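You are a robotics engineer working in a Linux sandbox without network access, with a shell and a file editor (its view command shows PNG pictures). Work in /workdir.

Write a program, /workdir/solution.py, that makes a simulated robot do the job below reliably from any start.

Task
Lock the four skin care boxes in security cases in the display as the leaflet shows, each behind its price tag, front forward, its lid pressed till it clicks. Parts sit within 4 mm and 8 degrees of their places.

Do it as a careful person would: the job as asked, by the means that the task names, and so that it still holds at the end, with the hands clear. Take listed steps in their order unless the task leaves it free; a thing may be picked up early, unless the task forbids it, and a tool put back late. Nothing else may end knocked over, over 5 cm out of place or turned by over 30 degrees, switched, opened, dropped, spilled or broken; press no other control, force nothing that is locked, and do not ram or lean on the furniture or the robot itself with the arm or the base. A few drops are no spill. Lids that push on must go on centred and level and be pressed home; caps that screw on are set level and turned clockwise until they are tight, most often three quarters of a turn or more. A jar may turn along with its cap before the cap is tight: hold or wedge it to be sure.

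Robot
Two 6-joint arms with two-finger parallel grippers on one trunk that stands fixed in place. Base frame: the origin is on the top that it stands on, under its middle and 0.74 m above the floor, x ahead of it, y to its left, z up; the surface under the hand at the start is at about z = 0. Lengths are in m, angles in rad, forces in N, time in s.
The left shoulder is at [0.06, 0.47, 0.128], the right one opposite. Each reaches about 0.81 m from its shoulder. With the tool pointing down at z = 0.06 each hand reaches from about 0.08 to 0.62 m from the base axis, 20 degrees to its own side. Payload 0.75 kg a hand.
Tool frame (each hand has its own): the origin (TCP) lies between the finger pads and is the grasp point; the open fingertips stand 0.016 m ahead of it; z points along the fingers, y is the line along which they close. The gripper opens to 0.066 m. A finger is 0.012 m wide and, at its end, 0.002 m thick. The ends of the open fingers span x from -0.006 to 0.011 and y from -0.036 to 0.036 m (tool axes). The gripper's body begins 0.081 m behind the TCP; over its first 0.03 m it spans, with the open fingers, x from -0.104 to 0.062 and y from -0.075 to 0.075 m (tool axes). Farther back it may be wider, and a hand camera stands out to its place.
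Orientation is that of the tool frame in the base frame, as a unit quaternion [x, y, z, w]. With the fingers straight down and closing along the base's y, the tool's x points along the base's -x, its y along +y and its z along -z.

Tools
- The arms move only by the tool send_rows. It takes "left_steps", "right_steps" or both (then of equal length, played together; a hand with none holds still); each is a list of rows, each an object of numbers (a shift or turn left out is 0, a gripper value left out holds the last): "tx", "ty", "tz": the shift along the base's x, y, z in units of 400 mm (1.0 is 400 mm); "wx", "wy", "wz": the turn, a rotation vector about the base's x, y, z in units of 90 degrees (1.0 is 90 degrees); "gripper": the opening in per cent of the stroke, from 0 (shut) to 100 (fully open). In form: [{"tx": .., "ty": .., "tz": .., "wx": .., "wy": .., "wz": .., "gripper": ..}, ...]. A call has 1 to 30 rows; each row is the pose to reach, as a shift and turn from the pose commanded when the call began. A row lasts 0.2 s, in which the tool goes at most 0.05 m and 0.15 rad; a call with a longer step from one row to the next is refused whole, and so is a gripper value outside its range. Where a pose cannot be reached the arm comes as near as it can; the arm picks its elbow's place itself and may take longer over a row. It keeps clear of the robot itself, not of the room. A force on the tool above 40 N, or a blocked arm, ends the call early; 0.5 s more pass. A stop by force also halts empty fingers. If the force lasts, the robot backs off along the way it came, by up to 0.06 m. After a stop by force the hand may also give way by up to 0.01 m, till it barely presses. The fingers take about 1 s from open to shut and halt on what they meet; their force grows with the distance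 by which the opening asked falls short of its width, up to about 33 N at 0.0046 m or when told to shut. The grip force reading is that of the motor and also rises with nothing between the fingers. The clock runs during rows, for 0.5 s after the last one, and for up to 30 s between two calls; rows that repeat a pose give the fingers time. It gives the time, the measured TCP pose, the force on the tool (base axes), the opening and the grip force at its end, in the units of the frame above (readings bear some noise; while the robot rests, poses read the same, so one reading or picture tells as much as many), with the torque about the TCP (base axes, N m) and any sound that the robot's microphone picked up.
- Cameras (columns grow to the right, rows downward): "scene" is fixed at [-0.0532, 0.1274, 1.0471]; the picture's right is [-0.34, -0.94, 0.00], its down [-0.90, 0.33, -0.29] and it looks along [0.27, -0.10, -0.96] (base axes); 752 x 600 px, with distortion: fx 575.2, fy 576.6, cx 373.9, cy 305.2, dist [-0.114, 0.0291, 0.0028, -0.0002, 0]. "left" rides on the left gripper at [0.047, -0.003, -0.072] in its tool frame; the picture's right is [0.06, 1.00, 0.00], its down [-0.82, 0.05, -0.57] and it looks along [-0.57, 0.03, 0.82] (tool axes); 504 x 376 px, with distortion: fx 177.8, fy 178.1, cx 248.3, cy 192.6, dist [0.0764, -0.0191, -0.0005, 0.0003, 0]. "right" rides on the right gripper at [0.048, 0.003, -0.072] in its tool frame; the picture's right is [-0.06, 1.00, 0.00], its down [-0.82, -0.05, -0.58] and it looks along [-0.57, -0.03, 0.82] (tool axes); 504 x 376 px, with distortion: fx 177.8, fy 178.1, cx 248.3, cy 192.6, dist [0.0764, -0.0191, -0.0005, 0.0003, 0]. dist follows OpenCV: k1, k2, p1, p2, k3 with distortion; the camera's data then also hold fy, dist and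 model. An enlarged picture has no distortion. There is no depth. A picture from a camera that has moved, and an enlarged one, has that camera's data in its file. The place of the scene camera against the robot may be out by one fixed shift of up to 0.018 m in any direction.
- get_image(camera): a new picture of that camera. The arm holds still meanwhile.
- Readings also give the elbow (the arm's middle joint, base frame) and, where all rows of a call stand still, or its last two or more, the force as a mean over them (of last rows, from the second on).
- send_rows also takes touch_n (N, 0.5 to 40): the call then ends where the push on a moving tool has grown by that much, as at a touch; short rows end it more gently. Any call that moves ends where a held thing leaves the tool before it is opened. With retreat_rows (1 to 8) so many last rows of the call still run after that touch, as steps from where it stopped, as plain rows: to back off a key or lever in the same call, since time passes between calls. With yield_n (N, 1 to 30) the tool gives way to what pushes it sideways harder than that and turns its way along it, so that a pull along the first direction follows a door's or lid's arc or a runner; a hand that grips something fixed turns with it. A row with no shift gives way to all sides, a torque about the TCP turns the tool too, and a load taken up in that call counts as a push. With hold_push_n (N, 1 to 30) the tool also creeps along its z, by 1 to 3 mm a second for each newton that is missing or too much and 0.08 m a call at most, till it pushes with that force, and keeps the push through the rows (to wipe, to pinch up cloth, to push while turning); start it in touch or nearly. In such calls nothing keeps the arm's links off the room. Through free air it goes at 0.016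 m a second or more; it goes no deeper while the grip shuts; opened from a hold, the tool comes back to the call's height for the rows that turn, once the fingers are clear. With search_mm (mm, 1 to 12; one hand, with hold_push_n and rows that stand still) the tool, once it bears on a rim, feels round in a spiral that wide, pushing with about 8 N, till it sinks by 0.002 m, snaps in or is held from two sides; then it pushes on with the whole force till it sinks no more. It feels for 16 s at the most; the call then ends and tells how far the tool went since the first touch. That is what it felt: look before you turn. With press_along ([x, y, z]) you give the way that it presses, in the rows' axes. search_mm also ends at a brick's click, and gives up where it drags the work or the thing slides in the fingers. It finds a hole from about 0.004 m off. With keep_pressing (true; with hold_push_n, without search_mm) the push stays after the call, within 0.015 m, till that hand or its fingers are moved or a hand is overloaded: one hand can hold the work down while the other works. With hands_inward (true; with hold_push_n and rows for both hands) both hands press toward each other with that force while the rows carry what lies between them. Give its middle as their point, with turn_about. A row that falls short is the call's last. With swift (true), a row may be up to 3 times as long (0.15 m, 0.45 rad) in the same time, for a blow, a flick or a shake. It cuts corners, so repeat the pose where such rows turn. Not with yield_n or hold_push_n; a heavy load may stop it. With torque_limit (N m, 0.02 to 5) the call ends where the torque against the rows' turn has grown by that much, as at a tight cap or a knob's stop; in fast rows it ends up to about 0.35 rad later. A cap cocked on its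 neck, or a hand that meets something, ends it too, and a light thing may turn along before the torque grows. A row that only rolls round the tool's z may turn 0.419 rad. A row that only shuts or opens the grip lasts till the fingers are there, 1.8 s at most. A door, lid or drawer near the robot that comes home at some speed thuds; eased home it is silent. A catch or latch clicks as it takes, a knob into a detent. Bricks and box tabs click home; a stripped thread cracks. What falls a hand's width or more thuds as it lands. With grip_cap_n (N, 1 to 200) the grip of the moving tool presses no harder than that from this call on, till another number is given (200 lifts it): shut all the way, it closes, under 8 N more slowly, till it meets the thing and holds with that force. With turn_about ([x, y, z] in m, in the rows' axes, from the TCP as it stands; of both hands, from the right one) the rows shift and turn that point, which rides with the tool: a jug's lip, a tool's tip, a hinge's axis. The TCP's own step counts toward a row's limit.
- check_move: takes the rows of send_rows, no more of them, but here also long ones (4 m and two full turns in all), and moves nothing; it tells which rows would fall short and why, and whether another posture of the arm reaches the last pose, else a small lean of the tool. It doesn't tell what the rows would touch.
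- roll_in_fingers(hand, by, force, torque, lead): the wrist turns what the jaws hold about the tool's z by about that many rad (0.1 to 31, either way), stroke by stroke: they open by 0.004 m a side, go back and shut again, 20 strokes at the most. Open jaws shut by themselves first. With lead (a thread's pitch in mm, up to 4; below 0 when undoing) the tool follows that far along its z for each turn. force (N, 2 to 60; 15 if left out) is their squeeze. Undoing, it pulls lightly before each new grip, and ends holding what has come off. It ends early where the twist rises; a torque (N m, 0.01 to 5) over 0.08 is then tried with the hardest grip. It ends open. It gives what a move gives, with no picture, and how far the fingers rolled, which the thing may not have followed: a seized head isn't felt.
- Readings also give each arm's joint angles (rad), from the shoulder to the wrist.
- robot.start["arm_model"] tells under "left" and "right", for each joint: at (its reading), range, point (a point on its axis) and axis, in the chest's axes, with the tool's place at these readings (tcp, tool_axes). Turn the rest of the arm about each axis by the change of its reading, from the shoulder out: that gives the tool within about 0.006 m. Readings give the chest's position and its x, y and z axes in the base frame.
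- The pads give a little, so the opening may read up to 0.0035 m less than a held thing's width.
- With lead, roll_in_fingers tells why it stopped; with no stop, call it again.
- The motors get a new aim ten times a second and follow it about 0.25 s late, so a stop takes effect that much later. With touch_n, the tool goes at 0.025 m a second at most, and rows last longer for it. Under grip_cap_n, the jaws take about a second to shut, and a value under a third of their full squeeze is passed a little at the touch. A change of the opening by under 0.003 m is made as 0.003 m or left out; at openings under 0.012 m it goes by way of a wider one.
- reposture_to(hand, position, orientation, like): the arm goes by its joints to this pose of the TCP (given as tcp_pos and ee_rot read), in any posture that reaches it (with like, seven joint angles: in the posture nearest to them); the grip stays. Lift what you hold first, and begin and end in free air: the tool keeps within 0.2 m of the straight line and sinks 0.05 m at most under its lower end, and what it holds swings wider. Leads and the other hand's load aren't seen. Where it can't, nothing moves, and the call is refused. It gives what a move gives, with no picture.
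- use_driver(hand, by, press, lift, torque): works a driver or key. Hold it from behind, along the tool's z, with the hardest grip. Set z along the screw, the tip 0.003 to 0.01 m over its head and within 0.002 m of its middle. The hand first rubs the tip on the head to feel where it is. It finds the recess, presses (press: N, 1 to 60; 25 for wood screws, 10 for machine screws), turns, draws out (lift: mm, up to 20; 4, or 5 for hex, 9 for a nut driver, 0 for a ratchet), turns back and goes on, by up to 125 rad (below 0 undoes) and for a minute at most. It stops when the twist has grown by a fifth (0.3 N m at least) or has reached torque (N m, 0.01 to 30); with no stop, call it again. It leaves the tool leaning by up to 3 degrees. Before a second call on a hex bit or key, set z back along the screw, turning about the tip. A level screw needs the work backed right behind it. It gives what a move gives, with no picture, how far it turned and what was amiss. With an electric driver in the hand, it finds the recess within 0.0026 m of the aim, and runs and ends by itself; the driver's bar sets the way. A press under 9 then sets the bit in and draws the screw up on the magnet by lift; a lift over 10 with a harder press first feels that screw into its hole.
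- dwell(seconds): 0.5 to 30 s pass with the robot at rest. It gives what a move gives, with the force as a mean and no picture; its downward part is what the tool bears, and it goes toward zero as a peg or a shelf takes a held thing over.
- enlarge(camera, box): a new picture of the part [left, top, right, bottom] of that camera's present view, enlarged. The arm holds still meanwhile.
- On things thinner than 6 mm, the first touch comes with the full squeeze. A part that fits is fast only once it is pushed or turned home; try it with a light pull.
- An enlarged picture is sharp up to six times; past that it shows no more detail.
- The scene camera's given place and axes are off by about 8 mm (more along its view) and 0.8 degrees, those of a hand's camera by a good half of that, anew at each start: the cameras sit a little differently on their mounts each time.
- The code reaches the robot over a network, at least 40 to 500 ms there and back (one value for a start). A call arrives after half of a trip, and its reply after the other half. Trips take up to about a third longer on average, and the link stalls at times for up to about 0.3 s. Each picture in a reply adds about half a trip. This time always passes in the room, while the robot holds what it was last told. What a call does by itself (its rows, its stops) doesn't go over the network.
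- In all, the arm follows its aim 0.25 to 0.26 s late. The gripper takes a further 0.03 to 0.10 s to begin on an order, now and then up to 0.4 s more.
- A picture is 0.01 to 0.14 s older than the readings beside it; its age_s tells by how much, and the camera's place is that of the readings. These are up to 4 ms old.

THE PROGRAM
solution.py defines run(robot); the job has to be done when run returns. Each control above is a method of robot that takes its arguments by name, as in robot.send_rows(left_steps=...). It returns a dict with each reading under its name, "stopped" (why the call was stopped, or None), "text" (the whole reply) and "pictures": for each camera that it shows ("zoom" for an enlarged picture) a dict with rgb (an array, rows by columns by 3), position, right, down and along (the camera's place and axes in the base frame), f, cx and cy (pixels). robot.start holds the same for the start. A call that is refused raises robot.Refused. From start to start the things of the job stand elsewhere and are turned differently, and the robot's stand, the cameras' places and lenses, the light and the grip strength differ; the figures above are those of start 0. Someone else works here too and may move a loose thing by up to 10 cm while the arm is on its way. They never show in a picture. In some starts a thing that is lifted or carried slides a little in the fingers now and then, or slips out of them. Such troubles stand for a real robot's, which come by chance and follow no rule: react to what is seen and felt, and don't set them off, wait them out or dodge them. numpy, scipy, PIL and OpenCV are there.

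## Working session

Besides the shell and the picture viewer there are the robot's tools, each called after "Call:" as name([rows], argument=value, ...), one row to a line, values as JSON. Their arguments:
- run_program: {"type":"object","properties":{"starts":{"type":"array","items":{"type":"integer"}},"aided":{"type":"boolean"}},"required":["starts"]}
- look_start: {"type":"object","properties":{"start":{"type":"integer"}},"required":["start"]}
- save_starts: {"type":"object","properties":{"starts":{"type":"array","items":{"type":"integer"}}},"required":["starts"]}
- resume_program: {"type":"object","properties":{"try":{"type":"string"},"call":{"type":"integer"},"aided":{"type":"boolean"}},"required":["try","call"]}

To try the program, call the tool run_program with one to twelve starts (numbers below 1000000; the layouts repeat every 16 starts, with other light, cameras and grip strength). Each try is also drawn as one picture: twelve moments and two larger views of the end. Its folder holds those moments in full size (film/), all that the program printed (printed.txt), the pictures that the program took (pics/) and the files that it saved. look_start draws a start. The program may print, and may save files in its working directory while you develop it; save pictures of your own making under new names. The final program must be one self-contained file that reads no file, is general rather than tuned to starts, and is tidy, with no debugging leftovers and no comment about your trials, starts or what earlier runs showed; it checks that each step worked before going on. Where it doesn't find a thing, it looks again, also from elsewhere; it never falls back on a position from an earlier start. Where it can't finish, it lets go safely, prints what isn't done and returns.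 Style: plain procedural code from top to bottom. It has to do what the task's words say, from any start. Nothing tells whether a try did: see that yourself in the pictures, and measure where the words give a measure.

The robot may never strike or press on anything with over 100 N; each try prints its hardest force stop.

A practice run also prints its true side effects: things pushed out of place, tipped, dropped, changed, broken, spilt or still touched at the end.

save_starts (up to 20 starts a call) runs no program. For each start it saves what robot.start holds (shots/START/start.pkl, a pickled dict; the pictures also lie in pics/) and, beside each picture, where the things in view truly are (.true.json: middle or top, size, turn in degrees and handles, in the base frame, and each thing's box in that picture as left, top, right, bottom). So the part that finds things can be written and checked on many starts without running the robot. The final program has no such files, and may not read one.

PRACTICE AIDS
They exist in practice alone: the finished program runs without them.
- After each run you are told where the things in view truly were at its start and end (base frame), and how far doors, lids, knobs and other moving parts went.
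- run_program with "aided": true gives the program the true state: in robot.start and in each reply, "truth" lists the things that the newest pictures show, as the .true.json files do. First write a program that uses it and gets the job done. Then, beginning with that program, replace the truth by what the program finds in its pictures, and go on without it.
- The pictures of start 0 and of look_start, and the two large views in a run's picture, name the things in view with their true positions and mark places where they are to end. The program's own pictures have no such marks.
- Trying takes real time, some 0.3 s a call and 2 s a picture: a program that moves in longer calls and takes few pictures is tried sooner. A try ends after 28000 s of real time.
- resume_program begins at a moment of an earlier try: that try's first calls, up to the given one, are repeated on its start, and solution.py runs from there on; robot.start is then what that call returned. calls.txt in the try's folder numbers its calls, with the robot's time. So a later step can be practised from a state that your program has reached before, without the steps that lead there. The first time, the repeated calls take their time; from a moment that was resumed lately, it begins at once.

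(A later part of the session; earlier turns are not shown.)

```bash
cd /workdir && cat src/20_vision.py; cat dev/harness.py; cat dev/x_inj.py; cat dev/mkres.py; cat dev/lib.py dev/ed.py
```

```text
# ---------------------------------------------------------------- fitting shapes to pictures

def prepare(raw):
    """A picture without distortion, with its camera's given pose."""
    rgb = raw["rgb"].astype(np.float32)
    h, w = rgb.shape[:2]
    free = np.ones((h, w), np.uint8)
    if "dist" in raw:
        given = np.array([[raw["f"], 0, raw["cx"]], [0, raw["fy"], raw["cy"]], [0, 0, 1]])
        plain = np.array([[raw["f"], 0, raw["cx"]], [0, raw["f"], raw["cy"]], [0, 0, 1]])
        u, v = cv2.initUndistortRectifyMap(given, np.array(raw["dist"], float), None, plain, (w, h), cv2.CV_32FC1)
        rgb = cv2.remap(rgb, u, v, cv2.INTER_CUBIC, borderMode=cv2.BORDER_REPLICATE)
        free = ((u >= 0) & (u <= w - 1) & (v >= 0) & (v <= h - 1)).astype(np.uint8)
    free = cv2.erode(free, np.ones((5, 5), np.uint8), borderValue=0)
    axes = Rotation.from_matrix(np.c_[raw["right"], raw["down"], raw["along"]]).as_matrix()
    return dict(rgb=cv2.GaussianBlur(rgb, (0, 0), 0.6), free=free, f=raw["f"], barrel=raw.get("dist", [0, 0])[:2],
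                centre=np.array([raw["cx"], raw["cy"]]), given=pose(raw["position"], axes))


def project(picture, camera, points):
    """Pixels and depths of points."""
    local = (np.asarray(points) - camera[:3, 3]) @ camera[:3, :3]
    depth = np.maximum(local[..., 2], 1e-3)
    return picture["centre"] + picture["f"] * local[..., :2] / depth[..., None], depth


def pixels_at(image, uv):
    flat = uv.reshape(len(uv), -1, 2).astype(np.float32)
    values = cv2.remap(image, flat, None, cv2.INTER_LINEAR, borderMode=cv2.BORDER_REPLICATE)
    return values.reshape(uv.shape[:-1] + image.shape[2:])


def in_view(picture, uv):
    h, w = picture["free"].shape
    at = np.clip(np.rint(uv), 0, [w - 1, h - 1]).astype(int)
    return picture["free"][at[..., 1], at[..., 0]] > 0


def solid_blocks(things):
    return [(thing["pose"] @ pose(middle), size) for thing in things for middle, size in SHAPE[thing["kind"]]["blocks"]]


def hidden(eye, points, blocks, margin=-0.3 * MM):
    """Which points have one of the blocks between them and the eye."""
    result = np.zeros(len(points), bool)
    for T, size in blocks:
        start = (eye - T[:3, 3]) @ T[:3, :3]
        way = (points - eye) @ T[:3, :3] + 1e-12
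        a, b = (-size / 2 - margin - start) / way, (size / 2 + margin - start) / way
        enter, leave = np.minimum(a, b).max(axis=1), np.maximum(a, b).min(axis=1)
        result |= (enter < leave) & (leave > 0) & (enter < 1)
    return result


def visible_edges(picture, camera, thing, others=()):
    """The edge samples of a thing that the picture should show."""
    T, eye = thing["pose"], camera[:3, 3]
    shape = SHAPE[thing["kind"] + " side on" * side_on(thing, eye)]
    sight = unit(place(inverse(T), eye) - shape["point"])
    facing, beyond = (shape["normal"] * sight).sum(1), (shape["other"] * sight).sum(1)
    higher = (shape["normal"] - shape["other"]) @ T[2, :3] > 0.7
    keep = np.flatnonzero((facing > 0) & ((beyond <= 0) | (higher & (beyond > 0.1))))
    points = place(T, shape["point"][keep])
    uv, depth = project(picture, camera, points)
    good = in_view(picture, uv) & (depth > 0.02)
    if good.any():
        good[good] = ~(hidden(eye, points[good], solid_blocks([thing]))
                       | hidden(eye, points[good], solid_blocks(o for o in others if o is not thing), 0.5 * MM))
    keep, points, uv, depth = keep[good], points[good], uv[good], depth[good]
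    run = project(picture, camera, points + MM * shape["along"][keep] @ T[:3, :3].T)[0] - uv
    across = unit(run)[:, ::-1] * [-1, 1]
    inward = project(picture, camera, points + MM * shape["inward"][keep] @ T[:3, :3].T)[0] - uv
    reach = (across * inward).sum(1)
    return dict(point=shape["point"][keep], uv=uv, depth=depth, run=run, across=across * np.where(reach < 0, -1, 1)[:, None],
                colour=np.where(beyond[keep, None] <= 0, shape["outline"][keep], shape["crease"][keep]),
                width=shape["width"][keep] / MM * np.abs(reach), line=shape["width"][keep] > 0,
                sure=beyond[keep] <= 0, number=shape["number"][keep], weight=np.clip(norm(run) * 4 / 5, 0, 1))


def edge_response(picture, edges, reach):
    """How well each sample's edge shows at whole pixels from -reach to reach across it."""
    gap = np.where(edges["line"], np.clip(np.rint(edges["width"] / 2 + 1.3), 2, 6), 1).astype(int)
    pad = int(gap.max())
    steps = np.arange(-reach - pad, reach + pad + 1)
    run = unit(edges["run"]) * np.clip(norm(edges["run"]) * 0.8, 0.8, 3)[:, None]
    uv = (edges["uv"][:, None, None] + steps[:, None, None] * edges["across"][:, None, None]
          + np.arange(-2, 3)[:, None] * run[:, None, None])
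    profile = np.einsum("nstc,nc->ns", pixels_at(picture["rgb"], uv), edges["colour"]) / 5
    at = np.arange(pad, pad + 2 * reach + 1)
    inner = np.take_along_axis(profile, at + gap[:, None], axis=1)
    outer = np.take_along_axis(profile, at - gap[:, None], axis=1)
    ridge = 1.5 * (profile[:, at] - 0.65 * np.maximum(inner, outer) - 0.35 * np.minimum(inner, outer))
    response = np.where(edges["line"][:, None], ridge, inner - outer)
    return response * in_view(picture, uv[:, at, 2])


def edge_points(picture, edges, reach):
    """For each sample, the best edge within reach: its distance in pixels and how far to trust it."""
    response = edge_response(picture, edges, reach + 1)
    before, middle, after = response[:, :-2], response[:, 1:-1], response[:, 2:]
    steps = np.arange(-reach, reach + 1)
    merit = np.sqrt(np.maximum(middle, 0)) * np.exp(-0.7 * (steps / reach) ** 2)
    merit *= (middle >= before) & (middle > after) & (before != 0) & (after != 0)
    best = merit.argmax(axis=1)
    rows = np.arange(len(best))
    a, b, c = before[rows, best], middle[rows, best], after[rows, best]
    distance = steps[best] + np.clip(0.5 * (a - c) / np.minimum(a - 2 * b + c, -1e-6), -0.5, 0.5)
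    return distance, np.clip((b - 2.0) / 6.0, 0, 1) * (merit[rows, best] > 0)


def pixel_gradient(picture, camera, points, across):
    """Change of each point's pixel across its edge per metre that the point moves."""
    local = (points - camera[:3, 3]) @ camera[:3, :3]
    slope = np.c_[across, -(across * local[:, :2]).sum(1) / local[:, 2]] * (picture["f"] / local[:, 2:])
    return slope @ camera[:3, :3].T


def steady(T):
    """A camera whose pose is not to be refined."""
    return dict(pose=T, cov=spread(0.001, 0.001))


def fit(pictures, camera, things, reaches=(8, 5, 3, 2, 2), others=()):
    """Refine a camera and things on pictures of that camera.

    Each is a dict with a pose and its covariance; an optional "prior" is the pose that the covariance
    belongs to.  A thing marked "held" rides with the camera.  Refined copies come back, the things
    with "support", the share of their expected edges that was found, and "seen", the amount of them.
    """
    bodies = [dict(body) for body in [camera] + list(things)]
    priors = [body.pop("prior", body["pose"]) for body in bodies]
    trusts = [np.linalg.inv(body["cov"]) for body in bodies]
    first = bodies[0]["pose"]
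    size = 6 * len(bodies)
    for reach in reaches:
        found = []
        for k, thing in enumerate(bodies[1:], 1):
            for picture in pictures:
                edges = visible_edges(picture, bodies[0]["pose"], thing, bodies[1:] + list(others))
                if len(edges["uv"]) >= 4:
                    distance, trust = edge_points(picture, edges, reach)
                    share = np.bincount(edges["number"], edges["weight"])[edges["number"]]
                    noise = 0.3 ** 2 + (0.15 * MM * picture["f"] / edges["depth"]) ** 2
                    found.append(dict(edges, k=k, picture=picture, trust=trust, noise=noise,
                                      goal=edges["uv"] + distance[:, None] * edges["across"],
                                      worth=edges["weight"] / np.maximum(1, share / 3) / noise))
        for narrow in (1.0, 0.7, 0.5):
            H, g = np.zeros((size, size)), np.zeros(size)
            eye = bodies[0]["pose"]
            carried = eye @ inverse(first)
            for k, body in enumerate(bodies):
                block = slice(6 * k, 6 * k + 6)
                H[block, block] += trusts[k]
                g[block] += trusts[k] @ offset(carried @ priors[k] if body.get("held") else priors[k], body["pose"])
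            for m in found:
                thing = bodies[m["k"]]
                points = place(thing["pose"], m["point"])
                m["miss"] = ((m["goal"] - project(m["picture"], eye, points)[0]) * m["across"]).sum(1)
                slope = pixel_gradient(m["picture"], eye, points, m["across"])
                J = np.c_[-slope, -np.cross(points - eye[:3, 3], slope), slope, np.cross(points - thing["pose"][:3, 3], slope)]
                if thing.get("held"):
                    J[:, :6] = 0
                scale = np.maximum(0.5 * reach * narrow, 1.5 * np.sqrt(m["noise"]))
                w = m["worth"] * m["trust"] / (1 + (m["miss"] / scale) ** 2) ** 2
                at = np.r_[0:6, 6 * m["k"]:6 * m["k"] + 6]
                H[np.ix_(at, at)] += (J.T * w) @ J
                g[at] += (J.T * w) @ m["miss"]
            step = np.linalg.solve(H, g).reshape(-1, 6)
            for body, d in zip(bodies, step):
                body["pose"] = nudged(body["pose"], d)
            for thing in bodies[1:]:
                if thing.get("held"):
                    thing["pose"] = bodies[0]["pose"] @ inverse(eye) @ thing["pose"]
    cov = np.linalg.inv(H)
    for k, body in enumerate(bodies):
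        own = [m for m in found if m["k"] == k]
        body["cov"] = cov[6 * k:6 * k + 6, 6 * k:6 * k + 6]
        body["seen"] = sum(m["weight"] @ m["sure"] for m in own)
        matched = sum((m["weight"] * m["trust"]) @ (m["sure"] & (m["miss"] ** 2 < 9 * m["noise"])) for m in own)
        body["support"] = min(1, matched / max(body["seen"], 1e-6) * (1.25 if side_on(body, eye[:3, 3]) else 1))
    return bodies[0], bodies[1:]


def best_shifts(picture, edge_sets, radius, step, count=3):
    """The shifts in pixels under which the edges match the picture best, with their scores from 0 to 1."""
    edges = {key: np.concatenate([e[key] for e in edge_sets]) for key in edge_sets[0]}
    if edges["weight"].sum() < 3:
        return []
    marks = np.linspace(0, edges["weight"].sum(), int(min(edges["weight"].sum() * 1.5, 260)) + 2)[1:-1]
    edges = {key: value[np.searchsorted(np.cumsum(edges["weight"]), marks)] for key, value in edges.items()}
    if ("soft", step) not in picture:
        picture["soft", step] = cv2.GaussianBlur(picture["rgb"], (0, 0), 0.55 * step)
    ticks = np.arange(-int(radius / step), int(radius / step) + 1) * step
    shifts = np.stack(np.meshgrid(ticks, ticks), axis=-1)
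    uv = (edges["uv"][:, None] + shifts.reshape(-1, 2)).astype(np.float32)
    gap = np.where(edges["line"], np.maximum(edges["width"] / 2 + 1.3, 1.3 * step), max(1, 0.7 * step))
    side = (gap[:, None] * edges["across"])[:, None].astype(np.float32)
    inner, middle, outer = [(pixels_at(picture["soft", step], uv + s * side) @ edges["colour"][:, :, None].astype(np.float32))[..., 0]
                            for s in (1, 0, -1)]
    response = np.where(edges["line"][:, None], 2 * (middle - 0.65 * np.maximum(inner, outer) - 0.35 * np.minimum(inner, outer)), inner - outer)
    score = np.where(in_view(picture, uv), np.tanh(np.maximum(response, -5) / 10), 0.1).mean(axis=0).reshape(len(ticks), -1)
    score = (score * (1 - 0.15 * (norm(shifts) / radius) ** 2)).astype(np.float32)
    peaks = np.argwhere(score >= cv2.dilate(score, np.ones((5, 5), np.uint8)))
    peaks = sorted(peaks, key=lambda at: -score[at[0], at[1]])[:count]
    return [(shifts[i, j], float(score[i, j])) for i, j in peaks]


def swung(picture, camera, uv, shift):
    """The camera turned so that what it shows at uv moves by shift."""
    before, after = [unit(np.r_[at - picture["centre"], picture["f"]]) for at in (uv, uv + shift)]
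    return nudged(camera, np.r_[0, 0, 0, camera[:3, :3] @ np.cross(after, before)])


def align(picture, camera, things, others, blur):
    """Fit a camera whose aim may be out by so many pixels; the best fit comes back."""
    eye = camera["pose"]
    guesses = [(0, eye)]
    if blur > 4:
        step = max(2, round(blur / 12))
        roll = 2 * np.sqrt(eye[:3, 2] @ camera["cov"][3:, 3:] @ eye[:3, 2])
        guesses = []
        for turn in np.arange(-int(roll / 0.04), int(roll / 0.04) + 1) * 0.04:
            rolled = eye @ pose(R=rot_z(turn))
            edges = [visible_edges(picture, rolled, thing, others) for thing in things if not thing.get("held")]
            for shift, score in best_shifts(picture, edges, blur, step) if edges else []:
                middle = np.concatenate([e["uv"] for e in edges]).mean(axis=0)
                guesses.append((score, swung(picture, rolled, middle, shift)))
        guesses = sorted(guesses, key=lambda guess: -guess[0])[:4] or [(0, eye)]
    fits = []
    for _, guess in guesses:
        start = [dict(thing, pose=guess @ inverse(eye) @ thing["pose"]) if thing.get("held") else thing for thing in things]
        fits.append(fit([picture], dict(camera, pose=guess, prior=eye), start, (8, 6, 4, 3, 2, 2) if blur > 4 else (5, 3, 2, 2), others))
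        if match(fits[-1][1]) > 0.75:
            break
    return max(fits, key=lambda result: match(result[1]))


def match(things):
    """The share of the expected edges of these fitted things that was found, if they are enough to go by."""
    seen = np.array([min(thing["seen"], 60) * (not thing.get("held")) for thing in things])
    return seen @ [thing["support"] for thing in things] / max(seen.sum(), 14)


# ================= development harness
import pickle, time, traceback, os, sys
np.set_printoptions(precision=3,suppress=True,linewidth=170)
_LOG=open('log.txt','w'); _N=[0]; _JOB=[None]
def log(*a): print(*a,file=_LOG); _LOG.flush()
def fmt(d): return '['+' '.join('%5.1f'%v for v in d[:3]/MM)+' |'+' '.join('%5.2f'%v for v in d[3:]/DEG)+']'
def _draw(picture,camera,things,scale=2,gain=1.3):
    im=np.clip(picture['rgb']*gain,0,255).astype(np.uint8)[:,:,::-1].copy()
    im[picture['free']==0]=im[picture['free']==0]//2+np.array([60,0,0],np.uint8)
    im=cv2.resize(im,None,fx=scale,fy=scale,interpolation=cv2.INTER_CUBIC)
    for t in things:
        e=visible_edges(picture,camera,t,things)
        if len(e['uv'])==0: continue
        d,tr=edge_points(picture,e,2)
        for u,dd,w in zip(e['uv'],d,tr):
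            cv2.circle(im,tuple(np.rint(((u+0.5)*scale-0.5)*16).astype(int)),18,(0,255,0) if w>0.3 and abs(dd)<1.2 else (0,0,255),-1,cv2.LINE_AA,4)
    return im
LIMIT=globals().get('LIMIT',700); SEED=globals().get('SEED',0); INJECT=globals().get('INJECT',0); MOST_DROPS=globals().get('MOST_DROPS',3)
class _Rec:
    def __init__(s,r): s._r=r; s.start=r.start; s.Refused=r.Refused; s.n=0; s.moves=[]; s.truth=None; s.asked=0; s.drop=None; s.rng=np.random.default_rng(int(sum(p['rgb'][::7,::7].sum() for k,p in r.start.get('pictures',{}).items() if k=='scene'))+SEED); s.drops=0
    def __getattr__(s,name):
        def call(**kw):
            s.n+=1
            s.asked+=name=='check_move'
            if s.n-s.asked>LIMIT or s.asked>1500: raise RuntimeError('call limit')
            dropping=None
            if s.drop and name=='send_rows' and s.drop['hand']+'_steps' in kw and len(kw[s.drop['hand']+'_steps'])>1:
                key=s.drop['hand']+'_steps'; rows=kw[key]
                if s.drop['rows']<len(rows) or s.drop.get('force'):
                    k=min(s.drop['rows'],len(rows)-1); kw={key:rows[:k]+[dict(x,gripper=min(100,100*(s.drop['width']+0.004)/STROKE)) for x in (rows[k:]+rows[-1:]*2)[:3]]}
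                    dropping=key; s.drop=None; s.drops+=1; log('  INJECT drop in row',k,'of',len(rows))
                else: s.drop['rows']-=len(rows)
            try:
                r=getattr(s._r,name)(**kw)
                if dropping: s.n+=1; r=dict(s._r.send_rows(**{dropping:[dict(gripper=0)]}),stopped='injected: the held thing left the tool')
            except s.Refused as e: log('  REFUSED',name,str(e)[:200]); raise
            if 'clock' in r and 'left_tcp_pos' in r:
                s.clock=r['clock']; s.moves.append((s.n,name,kw,{k:v for k,v in r.items() if k not in('pictures','truth')}))
                extra=[l for l in r['text'].split('\n') if l.split(':')[0] not in r or 'heard' in l or 'out of reach' in l]
                if r.get('stopped') or extra: log('   #%d t=%.0f'%(s.n,r['clock']),name,'STOPPED' if r.get('stopped') else '',r.get('stopped') or '',' / '.join(extra)[:400])
            if r.get('truth'): s.truth=r['truth']
            s.last=r
            return r
        return call
def _wrap(name,before=None,after=None):
    f=globals()[name]
    def g(*a,**k):
        c=before(*a,**k) if before else None
        r=f(*a,**k)
        if after: after(c,r,*a,**k)
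        return r
    globals()[name]=g
def _state(job): return {k:({a:b for a,b in v.items() if a!='picture'} if k in HANDS else v) for k,v in job.items() if k not in('robot','reply','bare')}|dict(reply={k:v for k,v in job['reply'].items() if k!='pictures'})
def _look0(job,hand,focus=(),picture=None,**k):
    _JOB[0]=job; return job[hand]['errors'],pickle.dumps(_state(job)),job[hand].get('grip'),time.process_time()
def _look1(c,ok,job,hand,focus=(),picture=None,**k):
    _N[0]+=1; arm=job[hand]; R=job['robot']; os.makedirs('looks',exist_ok=True)
    things=on_table(job)+([arm['load']] if arm['load'] else [])
    s='  L%03d #%d t=%.0f %s %s %.1fs arm%s'%(_N[0],R.n,job['reply']['clock'],hand[0],'ok' if ok else 'FAIL',time.process_time()-c[3],fmt(offset(tool_now(job,hand),true_tool(hand,joints_now(job,hand),c[0]))))
    if arm['load']:
        s+=' inhand'+fmt(offset(inverse(arm['grip']),inverse(c[2])))
        if _GOAL: s+=' goal'+fmt(offset(arm['load']['pose'],seat_of(job,_GOAL[0])))
    s+=' '+' '.join('%s%s:%.2f/%.0f'%('*' if t.get('held') else '',''.join(w[0] for w in t['kind'].split()),t['support'],t['seen']) for t in things if t.get('seen',0)>3)
    log(s)
    cv2.imwrite('looks/%03d.jpg'%_N[0],_draw(arm['picture'],arm['eye']['pose'],things))
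    P=arm['picture']; pickle.dump((c[1],hand,dict({k:P[k] for k in('free','f','centre','given','barrel')},rgb=P['rgb'].astype(np.float16)),[[i for i,t in enumerate(job['things']) if t is f][0] for f in focus],getattr(R,'truth',None)),open('looks/%03d.pkl'%_N[0],'wb'))
_wrap('look',_look0,_look1)
_GOAL=[]
def _pick0(job,plan,*a,**k):
    _GOAL[:]=[]; t=plan['thing']; R=job['robot']
    log('PICK #%d t=%.0f'%(R.n,job['reply']['clock']),t['kind'],t['pose'][:3,3],plan['hand'],'tilt %.0f cost %.1f'%(np.degrees(np.arcsin((t['pose']@plan['grip'])[2,0])),plan['cost']),'DETOUR %s'%plan['goal'][:3,3] if plan['slot'] is None else 'slot %d'%plan['slot'],'read' if t.get('read') else '')
    pickle.dump(_state(job),open('state_%03d.pkl'%R.n,'wb'))
def _pick1(c,r,job,plan,*a,**k):
    R=job['robot']; log('  gripped %.1f force %.0f'%(job['reply'][plan['hand']+'_width']/MM,job['reply'][plan['hand']+'_grip_force']))
    if plan.get('drop') or R.rng.random()<INJECT and R.drops<MOST_DROPS:
        R.drop=dict(hand=plan['hand'],width=plan['width'],rows=int(R.rng.integers(2,6) if R.rng.random()<0.35 else R.rng.integers(5,26)),force=plan.get('drop')==2)
_wrap('pick',_pick0,_pick1)
_wrap('let_go',lambda job,*a,**k: setattr(job['robot'],'drop',None))
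def _put0(job,plan): _GOAL[:]=[plan]
def _put1(c,r,job,plan): log('  PUT slot',plan['slot'],fmt(offset(plan['thing']['pose'],plan['goal'])))
_wrap('put',_put0,_put1)
def _press1(c,r,job,hand):
    out=[]
    for n,name,kw,r in job['robot'].moves:
        if n>c:
            W=rot_z(joint_angles(hand,reading(dict(reply=r),hand))[0]); out.append('%s%s'%(np.round(np.array(r[hand+'_force'])@W).astype(int),'*'*('heard' in r)))
    log('  PRESS',*out)
_wrap('press',lambda job,hand: job['robot'].n,_press1)
def _things(job): return ' '.join('%s%s(%.0f,%.0f,%.0f)%s'%(''.join(w[0] for w in t['kind'].split()),'' if upright(t['pose']) else '~',*(t['pose'][:3,3]/MM),''.join('!'+k for k in('lost','missed') if t.get(k))) for t in job['things'] if t['kind'] not in('leaflet',))
def _survey0(job):
    _JOB[0]=job; pickle.dump(_state(job),open('survey_%03d.pkl'%job['robot'].n,'wb')); return time.process_time()
_wrap('survey',_survey0,lambda c,r,job: log('SURVEY #%d %.1fs'%(job['robot'].n,time.process_time()-c),_things(job),absent(job)))
_wrap('first_survey',None,lambda c,r,job: log('FIRST',_things(job),absent(job)))
_wrap('visit',lambda job,point,h,*a,**k: log('VISIT #%d'%job['robot'].n,point))
_NAMES={'tall case':'tall security case','wide case':'wide security case','tall lid':'tall lock lid','wide lid':'wide lock lid'}
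def _err(R,f):
    same=[u for u in R.truth or [] if u['name']==_NAMES.get(f['kind'],f['kind']+' box')]
    u=min(same,key=lambda u:norm(f['pose'][:3,3]-u['centre']),default=None)
    return '' if u is None else 'err%s/%s'%(np.round((f['pose'][:3,3]-u['centre'])/MM).astype(int),u.get('tilt',0))
def _f(R,f): return 'm%.2f z%.0f t%.0f%s %s'%(f['merit'],f['pose'][2,3]/MM,np.degrees(np.arccos(np.clip(f['pose'][2,2],-1,1))),'a'*bool(f.get('aslant')),_err(R,f))
_wrap('take_in',None,lambda c,r,job,t,f: log('  FOUND',f['kind'],f['pose'][:3,3],_f(job['robot'],f),'slot',t['slot']))
_K=[0]
def _crop(P,cam,things,c,s):
    uv,dp=project(P,cam,c); r=int(0.075*P['f']/dp*s)
    return cv2.resize(cv2.getRectSubPix(_draw(P,cam,things,s,1.4),(2*r,2*r),tuple(map(float,uv*s))),(300,300),interpolation=cv2.INTER_AREA)
def _fits1(c,fits,job,picture,kind,enough):
    R=job['robot']; _K[0]+=1; os.makedirs('finds',exist_ok=True)
    log('  FITS%d %s %.0fs'%(_K[0],kind,time.process_time()-c),' | '.join(_f(R,f) for f in fits[:3]))
    cv2.imwrite('finds/%02d_scene.jpg'%_K[0],np.where(unexplained(job,picture)[...,None]>0,np.uint8([255,0,255]),np.clip(picture['rgb']*1.3,0,255).astype(np.uint8)[:,:,::-1]))
    if fits: cv2.imwrite('finds/%02d_fit.jpg'%_K[0],_crop(fits[0]['zoom'],job['scene']['pose'],fits[:1]+on_table(job),fits[0]['pose'][:3,3],1))
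_wrap('fits_in_scene',lambda *a: time.process_time(),_fits1)
def _cross1(c,f,job,picture,camera,guess):
    c=f['merit']; log('    cross',_f(job['robot'],guess),'->',_f(job['robot'],f))
    if c>_K[-1]*(len(_K)>1): cv2.imwrite('finds/%02d_hand.jpg'%_K[0],_crop(picture,camera['pose'],[f]+on_table(job),f['pose'][:3,3],3)); _K[1:]=[c]
_wrap('cross_checked',None,_cross1)
_wrap('examine',lambda *a: _K.__delitem__(slice(1,None)))
_wrap('present_grip',lambda p,arm: time.process_time(),lambda c,r,p,arm: log('  SLID %.1fs'%(time.process_time()-c),fmt(offset(inverse(r),inverse(arm['grip'])))) if r is not arm['grip'] else None)
_wrap('plan_move',lambda *a: time.process_time(),lambda c,r,*a: log('  planned in %.1fs'%(time.process_time()-c)) if time.process_time()-c>4 else None)
_T=Trouble.__init__
_TR=[]
def _trouble(s,*a): log('  TROUBLE',*a); _TR.append(str(a[0])[:60]); _T(s,*a)
Trouble.__init__=_trouble
_run=run
def run(robot):
    R=_Rec(robot)
    try: _run(R)
    except Exception: tb='\n'.join(l[:150] for l in traceback.format_exc().split('\n') if l.strip(' ^~')); print('CRASH',tb[-300:]); log(tb)
    print(len(_TR),'troubles',_TR[:4])
    pickle.dump(R.moves,open('moves.pkl','wb'))
    if _JOB[0]: pickle.dump(_state(_JOB[0]),open('state_end.pkl','wb'))


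INJECT=0.17; MOST_DROPS=2; LIMIT=1000
"""mkres RUN STATEFILE : a dev piece that starts from a saved state"""
exec(open('/workdir/dev/lib.py').read())
import base64,zlib
run,f=sys.argv[1:3]
st=pickle.load(open('runs/%s/%s'%(run,f),'rb'))
if isinstance(st,tuple): st=pickle.loads(st[0])
first=pickle.load(open(sorted(glob.glob('runs/%s/s*_*.pkl'%run),key=lambda p:p[-7:])[0],'rb'))
pic=[p for p in sorted(glob.glob('runs/%s/pics/*scene.png'%run)) if '000_' not in p][0]
bare=without_parts(prepare(load_pic(pic)),first['scene']['pose'],first['things'])
st['bare']=cv2.imencode('.png',bare.astype(np.uint8))[1].tobytes(); del st['reply']
open('dev/x_res.py','w').write('''
LIMIT=%s
def begin(robot):
    import base64,zlib
    job=pickle.loads(zlib.decompress(base64.b64decode(%r)))
    job.update(robot=robot,reply=robot.start,bare=cv2.imdecode(np.frombuffer(job['bare'],np.uint8),1).astype(np.float32))
    for h in HANDS: job[h]['setbacks']=0
    job['things'][0]['missed']=job['things'][0].get('missed'); _FORCE[0]=1
    return job
_FORCE=[0]; _abs=absent
def absent(job):
    if _FORCE[0]: _FORCE[0]=0; return ['x']
    return _abs(job)
'''%(sys.argv[3] if len(sys.argv)>3 else 600,base64.b64encode(zlib.compress(pickle.dumps(st)))))
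print(pic)
import glob, pickle, json, sys, time
_src=''.join(open(f).read() for f in sorted(glob.glob('/workdir/src/*.py')))
open('/tmp/_built.py','w').write(_src)
exec(compile(_src,'/tmp/_built.py','exec'))
np.set_printoptions(precision=3,suppress=True,linewidth=170)
def kind_of(n):
    n=n.replace('security ','').replace('lock ','').replace(' box','').replace('case leaflet','leaflet')
    return n if n in SIZE else None
def true_things(truth,sd=(0.3,0.3,0.05),rd=(0.02,0.02,0.3)):
    out=[]
    for t in truth:
        k=kind_of(t['name'])
        if k: out.append(dict(kind=k,pose=pose(t['centre'],rot_z(t['yaw']*DEG)),cov=spread(np.array(sd),np.array(rd))))
    return out
def draw(picture,camera,things,scale=1,gain=1.3,others=()):
    im=np.clip(picture['rgb']*gain,0,255).astype(np.uint8)[:,:,::-1].copy()
    im[picture['free']==0]=im[picture['free']==0]//2+np.array([60,0,0],np.uint8)
    im=cv2.resize(im,None,fx=scale,fy=scale,interpolation=cv2.INTER_CUBIC)
    for t in things:
        e=visible_edges(picture,camera,t,list(things)+list(others))
        if len(e['uv'])==0: continue
        d,tr=edge_points(picture,e,2)
        for u,dd,w in zip(e['uv'],d,tr):
            c=(0,255,0) if w>0.3 and abs(dd)<1.2 else (0,0,255)
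            cv2.circle(im,tuple(np.rint(((u+0.5)*scale-0.5)*16).astype(int)),16,c,-1,cv2.LINE_AA,4)
    return im
def back(picture,camera,uv,z):
    d=camera[:3,:3]@np.r_[(np.array(uv)-picture['centre'])/picture['f'],1]
    return camera[:3,3]+d*(z-camera[2,3])/d[2]
def fmt(d): return '['+' '.join('%5.1f'%v for v in d[:3]/MM)+' |'+' '.join('%5.2f'%v for v in d[3:]/DEG)+']'
def grid(ims,cols,path):
    h=max(i.shape[0] for i in ims); w=max(i.shape[1] for i in ims)
    c=np.zeros(((len(ims)+cols-1)//cols*h,cols*w,3),np.uint8)
    for k,i in enumerate(ims): c[k//cols*h:k//cols*h+i.shape[0],k%cols*w:k%cols*w+i.shape[1]]=i
    cv2.imwrite(path,c)
from PIL import Image
def load_pic(path):
    j=json.load(open(path.replace('.png','.json'))); j['rgb']=np.array(Image.open(path).convert('RGB')); return j
def sub(path,a,b):
    path='/workdir/src/'+path.replace('.py','')+'.py'
    s=open(path).read(); assert s.count(a)==1,(path,a,s.count(a)); open(path,'w').write(s.replace(a,b))
def redef(path,name,text):
    """replace a top-level def"""
    import re
    path='/workdir/src/'+path.replace('.py','')+'.py'; s=open(path).read()
    m=re.search(r'^def %s\(.*?(?=^\S|\Z)'%name,s,re.S|re.M) if False else None
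    a=s.index('def %s('%name); assert a==0 or s[a-1]=='\n'
    m=re.search(r'\n\n\n(?=\S)|\Z',s[a:]); b=a+m.start()
    open(path,'w').write(s[:a]+text.strip('\n')+('\n' if b==len(s) else '')+s[b:] if text else s[:a]+s[b:].lstrip('\n'))
```

```bash
cd /workdir && cat runs/041_start138/log.txt | cut -c1-250 | head -40; cat runs/041_start138/calls.txt | cut -c1-400; ls runs/041_start138 runs/041_start138/pics runs/041_start138/film; cat dev/tt.py; cat dev/q1.py
```

```text
  REFUSED reposture_to it found no way there; nothing moved
Traceback (most recent call last):
  File "solution.py", line 2264, in run
    try: _run(R)
  File "solution.py", line 2120, in run
    job = begin(robot)
  File "solution.py", line 2031, in begin
    reposture(job, hand, berths(hand)[0])
  File "solution.py", line 965, in reposture
    job["reply"] = job["robot"].reposture_to(hand=hand, position=T[:3, 3].tolist(),
  File "solution.py", line 2172, in call
    r=getattr(s._r,name)(**kw)
Refused: it found no way there; nothing moved
1 3.1 s reposture_to
2 3.9 s reposture_to
runs/041_start138:
calls.txt
film
film.png
log.txt
moves.pkl
pics
printed.txt
solution.py

runs/041_start138/film:
00_0s.png
01_0s.png
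02_0s.png
03_0s.png
04_0s.png
05_0s.png
06_4s.png
07_4s.png
08_4s.png
09_4s.png
10_4s.png
11_4s.png

runs/041_start138/pics:
000_left.json
000_left.png
000_right.json
000_right.png
000_scene.json
000_scene.png
import sys,pickle,glob,numpy as np
r,a,b=sys.argv[1],int(sys.argv[2]),int(sys.argv[3]); last={}
for k in range(a,b+1):
    truth=pickle.load(open('/workdir/runs/%s/looks/%03d.pkl'%(r,k),'rb'))[4] or []
    out=[]
    for t in truth:
        if any(n in t['name'] for n in sys.argv[4:]):
            out.append('%s%s/%s'%(''.join(w[0] for w in t['name'].split()),np.round(np.array(t['centre'])*1000).astype(int).tolist(),t.get('tilt','')))
    print(k,*out)
exec(open('/workdir/dev/lib.py').read())
np.set_printoptions(precision=3,suppress=True,linewidth=170)
st,hand,P,focus,truth=pickle.load(open('/workdir/runs/038_start126/looks/132.pkl','rb'))
job=pickle.loads(st)
class R:
    def check_move(s,**k): return dict(text='')
job['robot']=R()
thing=job['right']['load']; print(among(thing,job['things']))
q=joints_now(job,'right'); print(q,joint_room(q), tool_now(job,'right')[:3,3])
pairs=next_pairs(job); print([(t['kind'],s) for t,s in pairs], thing.get('regrip'),thing.get('failures'))
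opts=pick_options(job,thing)
for t,s in pairs:
    dp=direct_plans(job,t,s,opts); print('direct',s,[(round(p['cost'],2),workable(job,p)) for p in dp])
    dp=detour_plans(job,t,s,opts); print('detour',s,[(round(p['cost'],2),p['goal'][:2,3],workable(job,p)) for p in dp][:14])
g=opts[0]['grip']; print(clearance([tool_now(job,'right')],carrying(thing,g,0.048),obstacles(job,[thing])))
print(g, opts[0]['width'], job['right']['failed'].__len__(), thing['pose'])
spots,free=free_spots(job,thing); print(len(spots))
fixed=obstacles(job,[thing])
for spot in [(0.3,-0.1,0),(0.35,-0.2,0)]:
  for turn in np.arange(0,360,90)*DEG:
    goal=pose(np.array(spot)+UP*0.017,rot_z(turn)); T=goal@g
    mv=hand_blocks(0.06)
    print(spot,turn,T[:3,3],room(joints_for(job,'right',T)),clearance([T],mv[:10],fixed[:1]),clearance([T],mv,fixed[1:]),reach_cost(job,'right',T,0.02,mv,fixed))
```

```bash
cd /workdir && grep -n "" runs/041_start126/log.txt | sed -n '95,150p' | cut -c1-260; sed -n '455,470p' runs/041_start126/calls.txt | cut -c1-200
```

```text
95:  L047 #292 t=327 r ok 0.1s arm[  0.3   0.4   0.2 |-0.04 -0.03 -0.12] d:0.46/64 nc:0.74/9 dc:0.89/49 sf:0.89/39 wl:0.73/27 tl:1.00/38 wc:1.00/13
96:  L048 #294 t=329 r ok 0.1s arm[ -0.1   0.2   0.0 | 0.03 -0.02 -0.01] d:0.40/64 nc:0.73/9 dc:0.88/49 sf:0.86/39 wl:0.72/27 tl:1.00/38 wc:1.00/13
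97:  L049 #296 t=331 r ok 0.1s arm[ -0.3   0.2  -0.4 |-0.01 -0.01 -0.08] d:0.48/31 dc:0.87/55 sf:0.87/21 wl:0.63/28 tl:0.94/46
98:  L050 #298 t=333 r ok 0.1s arm[ -0.1  -0.1  -0.1 | 0.02  0.05  0.07] d:0.48/37 dc:0.92/53 sf:0.88/17 wl:0.71/29 tl:0.96/44
99:  gripped 39.4 force 28
100:  L051 #301 t=339 r ok 0.5s arm[ -0.3  -1.6  -0.4 | 0.14 -0.06 -0.00] inhand[  0.6   0.1  -0.4 |-0.23 -0.16  0.25] goal[ -0.8  -3.1  56.9 | 0.15  0.30 -0.51] d:0.92/113 nc:0.88/13 wl:0.70/27 tl:0.99/28 wc:1.00/11 tc:1.00/12 tc:0.98/19 *dc:0.77/44
101:  L052 #303 t=342 r ok 0.1s arm[  0.0   0.2   0.0 | 0.03 -0.05  0.09] inhand[  0.1   0.1  -0.0 |-0.22  0.08 -0.01] goal[  0.4   1.0  52.0 | 0.02  0.23  0.06] d:0.94/113 nc:0.95/14 wl:0.70/27 tl:0.96/28 wc:1.00/13 tc:1.00/10 tc:0.87/20 *dc:0.96/44
102:  L053 #305 t=344 r ok 0.5s arm[  0.1  -0.1  -0.1 |-0.01 -0.04 -0.10] inhand[ -0.1  -0.1   0.0 | 0.13 -0.08  0.03] goal[ -0.1  -0.7  41.2 |-0.07  0.06  0.40] d:0.94/107 nc:1.00/18 wl:0.70/28 tl:0.90/29 wc:1.00/13 tc:1.00/10 tc:0.96/20 *dc:0.80/44
103:  L054 #309 t=349 r ok 0.1s arm[  0.0   0.5   0.4 |-0.09  0.04  0.00] d:0.80/200 nc:0.81/34 dc:0.99/40 wl:0.66/28 tl:0.99/29 wc:1.00/33 wc:1.00/27
104:  PUT slot 2 [ -0.8   0.4  -0.0 | 0.00 -0.00 -0.05]
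105:PICK #311 t=349 serum [ 0.043 -0.187  0.048] right tilt -18 cost 0.9 slot 0 read
106:  L055 #313 t=353 r ok 0.1s arm[  0.1  -0.9   0.1 |-0.05 -0.09  0.08] d:0.73/124 s:0.93/54 nc:0.83/14 dc:0.82/10 sf:0.95/18 wl:0.76/19 tl:0.85/13
107:  L056 #315 t=355 r ok 0.1s arm[ -0.0  -0.1  -0.5 | 0.07 -0.01 -0.03] d:0.69/104 s:0.97/68 nc:0.81/14 dc:0.85/13 sf:0.94/17 wl:0.69/20 tl:0.67/10
108:  L057 #317 t=357 r ok 0.1s arm[  0.2   0.1  -0.2 |-0.07  0.05  0.08] d:0.71/106 s:0.95/68 nc:0.79/14 dc:0.87/13 sf:0.92/17 wl:0.69/20 tl:0.64/10
109:  gripped 33.1 force 28
110:  L058 #320 t=363 r ok 0.0s arm[ -0.2   1.2  -0.0 | 0.07  0.05 -0.14] inhand[ -0.2   0.4  -0.3 |-0.57  0.18  0.22] goal[ -1.1   2.2  91.8 |-0.69  0.67  0.30] d:0.87/69 tc:1.00/14 *s:0.96/53
111:  L059 #322 t=364 r ok 0.0s arm[  0.2   0.1  -0.2 |-0.00 -0.02 -0.06] inhand[  0.0   0.1  -0.0 |-0.18  0.04 -0.19] goal[ -0.7  -1.8  87.4 |-0.15  0.09  0.02] d:0.90/68 tc:1.00/13 *s:0.95/54
112:  L060 #324 t=366 r ok 0.0s arm[ -0.2   0.2  -0.1 | 0.02  0.01 -0.02] inhand[ -0.1   0.0   0.1 |-0.04 -0.03  0.16] goal[ -0.6   0.1  87.4 | 0.30  0.11 -0.09] d:0.90/69 tc:1.00/13 *s:0.97/53
113:  L061 #326 t=368 r ok 0.1s arm[  0.1  -0.1   0.0 |-0.01 -0.01 -0.01] inhand[  0.2   0.0  -0.3 | 0.26  0.10  0.45] goal[  1.2  -1.6  79.0 | 0.12 -0.08 -0.60] d:0.90/69 tc:1.00/13 *s:1.00/52
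114:  L062 #330 t=373 r ok 0.1s arm[ -0.0   0.7   1.6 | 0.23  0.08  0.17] d:0.87/78 s:0.71/45 wl:0.80/21 tl:0.95/29 tc:1.00/20
115:  PUT slot 0 [  0.1  -0.3   0.0 | 0.00 -0.00 -0.36]
116:PICK #330 t=373 sun fluid [0.371 0.298 0.048] left tilt -36 cost 2.8 slot 3 read
117:  L063 #334 t=389 l ok 0.0s arm[  0.2  -1.9   1.2 | 0.67 -0.16 -0.03] sf:1.00/52 wl:1.00/51 tl:0.83/4
118:  L064 #336 t=391 l ok 0.0s arm[ -0.2   0.2  -0.5 | 0.05  0.01 -0.02] sf:0.97/70 wl:0.96/39
119:  L065 #338 t=393 l ok 0.0s arm[ -0.0  -0.1   0.1 |-0.00  0.03  0.03] sf:1.00/71 wl:0.98/35
120:  gripped 33.1 force 28
121:  L066 #342 t=404 l ok 0.1s arm[  0.2  -1.7  -0.2 |-0.55  0.21 -0.08] inhand[  0.1   0.3   0.3 |-0.18 -0.36  0.17] goal[ -3.3  -3.4  91.3 |-0.24  0.20 -0.57] d:1.00/23 wl:0.78/39 tc:1.00/4 *sf:0.93/61
122:  L067 #344 t=406 l ok 0.1s arm[ -0.1  -0.3  -0.4 | 0.04  0.04 -0.00] inhand[  0.1  -0.1  -0.3 | 0.26 -0.13  0.28] goal[  2.0   0.2  83.5 | 0.28  0.13 -0.21] d:1.00/22 wl:0.78/39 tc:0.75/12 *sf:0.99/61
123:  L068 #346 t=408 l ok 0.1s arm[  0.4  -0.5   0.2 | 0.10  0.03 -0.01] inhand[  0.0  -0.0  -0.0 | 0.09 -0.02  0.04] goal[  2.3   0.8  83.3 | 0.31  0.07 -0.47] d:0.92/22 wl:0.78/39 tc:0.85/13 *sf:0.99/61
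124:  L069 #348 t=409 l ok 0.1s arm[ -0.1  -0.2   0.3 | 0.10  0.06  0.01] inhand[  0.0   0.0  -0.0 |-0.04 -0.02 -0.05] goal[  0.7   0.4  84.0 | 0.36  0.24  0.09] d:0.86/21 wl:0.78/39 tc:0.91/11 *sf:0.99/61
125:  L070 #350 t=411 l ok 0.1s arm[  0.2  -0.6  -0.1 | 0.15 -0.01 -0.07] inhand[ -1.2   0.3   1.1 |-0.41 -0.79  0.12] goal[ -0.6  -2.2  71.7 | 0.32 -0.25  0.72] d:0.75/29 wl:0.77/39 tc:1.00/17 *sf:0.91/60
126:  L071 #354 t=416 l ok 0.1s arm[ -0.4   0.5   0.6 |-0.18 -0.27  0.11] d:0.95/49 sf:0.88/55 tl:0.98/14 wl:0.94/24 tc:1.00/15
127:  PUT slot 3 [ -1.2   0.7  -0.1 | 0.00  0.00 -0.33]
128:PICK #400 t=416 wide lid [0.096 0.288 0.016] left tilt 1 cost 0.0 slot 1 
129:  L072 #402 t=434 l ok 0.1s arm[  1.2   3.8  -3.0 |-0.11 -0.10 -0.09] d:0.73/86 s:0.48/26 nc:0.49/7 wl:1.00/82 tl:1.00/46 wl:0.71/6
130:  L073 #404 t=436 l ok 0.2s arm[ -0.3  -0.1   0.2 |-0.07  0.05 -0.11] d:0.72/88 s:0.49/28 nc:0.59/10 wl:0.86/81 tl:1.00/46 wl:0.70/7 tc:0.85/10
131:  L074 #406 t=438 l ok 0.1s arm[  0.5  -0.8   0.4 | 0.04 -0.20  0.08] d:0.69/76 s:0.64/10 wl:1.00/80 tl:0.98/57
132:  gripped 53.4 force 28
133:  L075 #409 t=446 l ok 0.1s arm[ -0.3  -0.2   0.7 | 0.24  0.21  0.03] inhand[  0.1  -0.1   0.2 | 0.48  0.37 -0.07] goal[ -1.0   1.0  36.5 | 1.14  0.72  0.72] d:0.95/76 s:0.33/16 dc:1.00/15 sf:0.93/32 tl:0.99/21 wl:0.61/25 tc:0.97/14 *wl:0.85/74
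134:  L076 #411 t=448 l ok 0.1s arm[ -0.4  -0.3  -0.0 |-0.17  0.06  0.08] inhand[  0.0  -0.0  -0.0 | 0.02  0.03 -0.02] goal[ -3.1  -0.3  28.9 |-0.15  0.04 -0.02] d:0.92/79 s:0.08/10 dc:0.95/17 sf:0.91/32 tl:1.00/21 wl:0.61/26 tc:1.00/13 *wl:0.97/74
135:  L077 #413 t=449 l ok 0.1s arm[  0.2   0.2   0.1 | 0.11 -0.06  0.06] inhand[ -0.0  -0.0   0.0 | 0.01 -0.11 -0.01] goal[  1.2   0.8  29.4 |-0.28  0.03  0.05] d:0.85/78 s:0.10/10 dc:0.95/17 sf:0.91/32 tl:0.99/21 wl:0.60/25 tc:1.00/13 *wl:0.96/74
136:  L078 #415 t=451 l ok 0.1s arm[ -0.0  -0.1   0.2 |-0.06 -0.00 -0.00] inhand[  0.0   0.0  -0.0 | 0.01  0.06  0.02] goal[  0.3   0.5  30.0 |-0.27  0.04 -0.05] d:0.84/79 s:0.14/12 dc:0.95/17 sf:0.91/32 tl:0.99/21 wl:0.61/25 tc:1.00/13 *wl:0.95/74
137:  L079 #417 t=453 l ok 0.1s arm[ -0.3   0.1   0.0 |-0.05  0.04  0.03] inhand[ -0.0  -0.0   0.0 |-0.01 -0.11 -0.01] goal[  0.0   0.3  17.6 |-0.37  0.02  0.24] d:0.87/77 s:0.08/9 dc:1.00/22 sf:0.91/33 tl:0.95/21 wl:0.60/26 tc:1.00/14 *wl:0.92/74
138:  L080 #419 t=454 l ok 0.5s arm[  0.3   0.1   0.0 | 0.02 -0.01  0.01] inhand[  0.0   0.0  -0.0 |-0.01  0.18  0.02] goal[ -0.3  -0.1  10.5 | 0.39 -0.25 -0.30] d:0.89/79 s:0.00/8 dc:1.00/24 sf:0.91/34 tl:0.91/22 wl:0.59/27 tc:1.00/14 *wl:0.74/74
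139:  L081 #421 t=457 l ok 0.5s arm[  0.0  -0.2   0.1 | 0.05 -0.02 -0.06] inhand[ -0.0  -0.0  -0.0 | 0.07  0.02 -0.11] goal[ -0.1  -0.2   3.4 | 0.62 -0.18 -0.16] d:0.91/82 dc:0.82/28 sf:0.90/26 tl:0.88/22 wl:0.59/27 wc:1.00/8 tc:1.00/14 *wl:0.74/74
140:   #422 t=459 send_rows   heard: snap
141:  PRESS [ 9  0 26]* [-2  0  7]
142:  L082 #426 t=463 l ok 0.1s arm[  0.3   0.2  -0.9 |-0.21  0.15  0.05] d:0.93/155 dc:0.83/28 sf:0.94/30 tl:1.00/20 wl:0.85/81 wl:0.69/30 wc:1.00/26
143:  PUT slot 1 [  0.5  -0.5   0.1 |-0.00  0.00 -0.75]
144:PICK #456 t=463 wide lid [ 0.052 -0.329  0.017] right tilt 10 cost 1.5 slot 2 
145:  L083 #461 t=488 r ok 0.1s arm[  1.0  -2.8  -2.2 |-0.22 -0.07  0.10] d:0.73/22 wl:0.91/78
146:  L084 #463 t=490 r ok 0.0s arm[ -0.0   0.3   0.7 |-0.08 -0.01  0.03] wl:0.88/71
147:  L085 #465 t=491 r ok 0.0s arm[  0.2  -0.1   0.0 |-0.02  0.10  0.02] wl:0.86/69
148:  gripped 53.4 force 28
149:  SLID 0.5s [  0.3  -0.0   1.4 | 0.71 -43.93 -0.29]
150:  L086 #468 t=499 r ok 0.8s arm[ -0.5   1.3   0.2 | 0.08 -0.13 -0.17] inhand[  0.3  -0.0   1.4 | 0.72 -43.95 -0.29] goal[ -3.1   7.6  47.9 |46.52 -0.86  0.03] d:0.54/83 s:0.90/31 sf:0.03/14 wl:0.47/28 tl:1.00/13 wc:0.00/11 tc:1.00/14 *wl:0.91/69
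455 470.6 s check_move
456 470.9 s check_move
457 478.0 s send_rows
458 480.1 s send_rows
459 485.3 s send_rows
460 487.5 s send_rows
461 487.7 s get_image
462 489.6 s send_rows
463 489.9 s get_image
464 491.4 s send_rows
465 491.6 s get_image
466 493.6 s send_rows
467 498.7 s send_rows
468 498.9 s get_image
469 500.8 s send_rows
470 502.6 s send_rows
```

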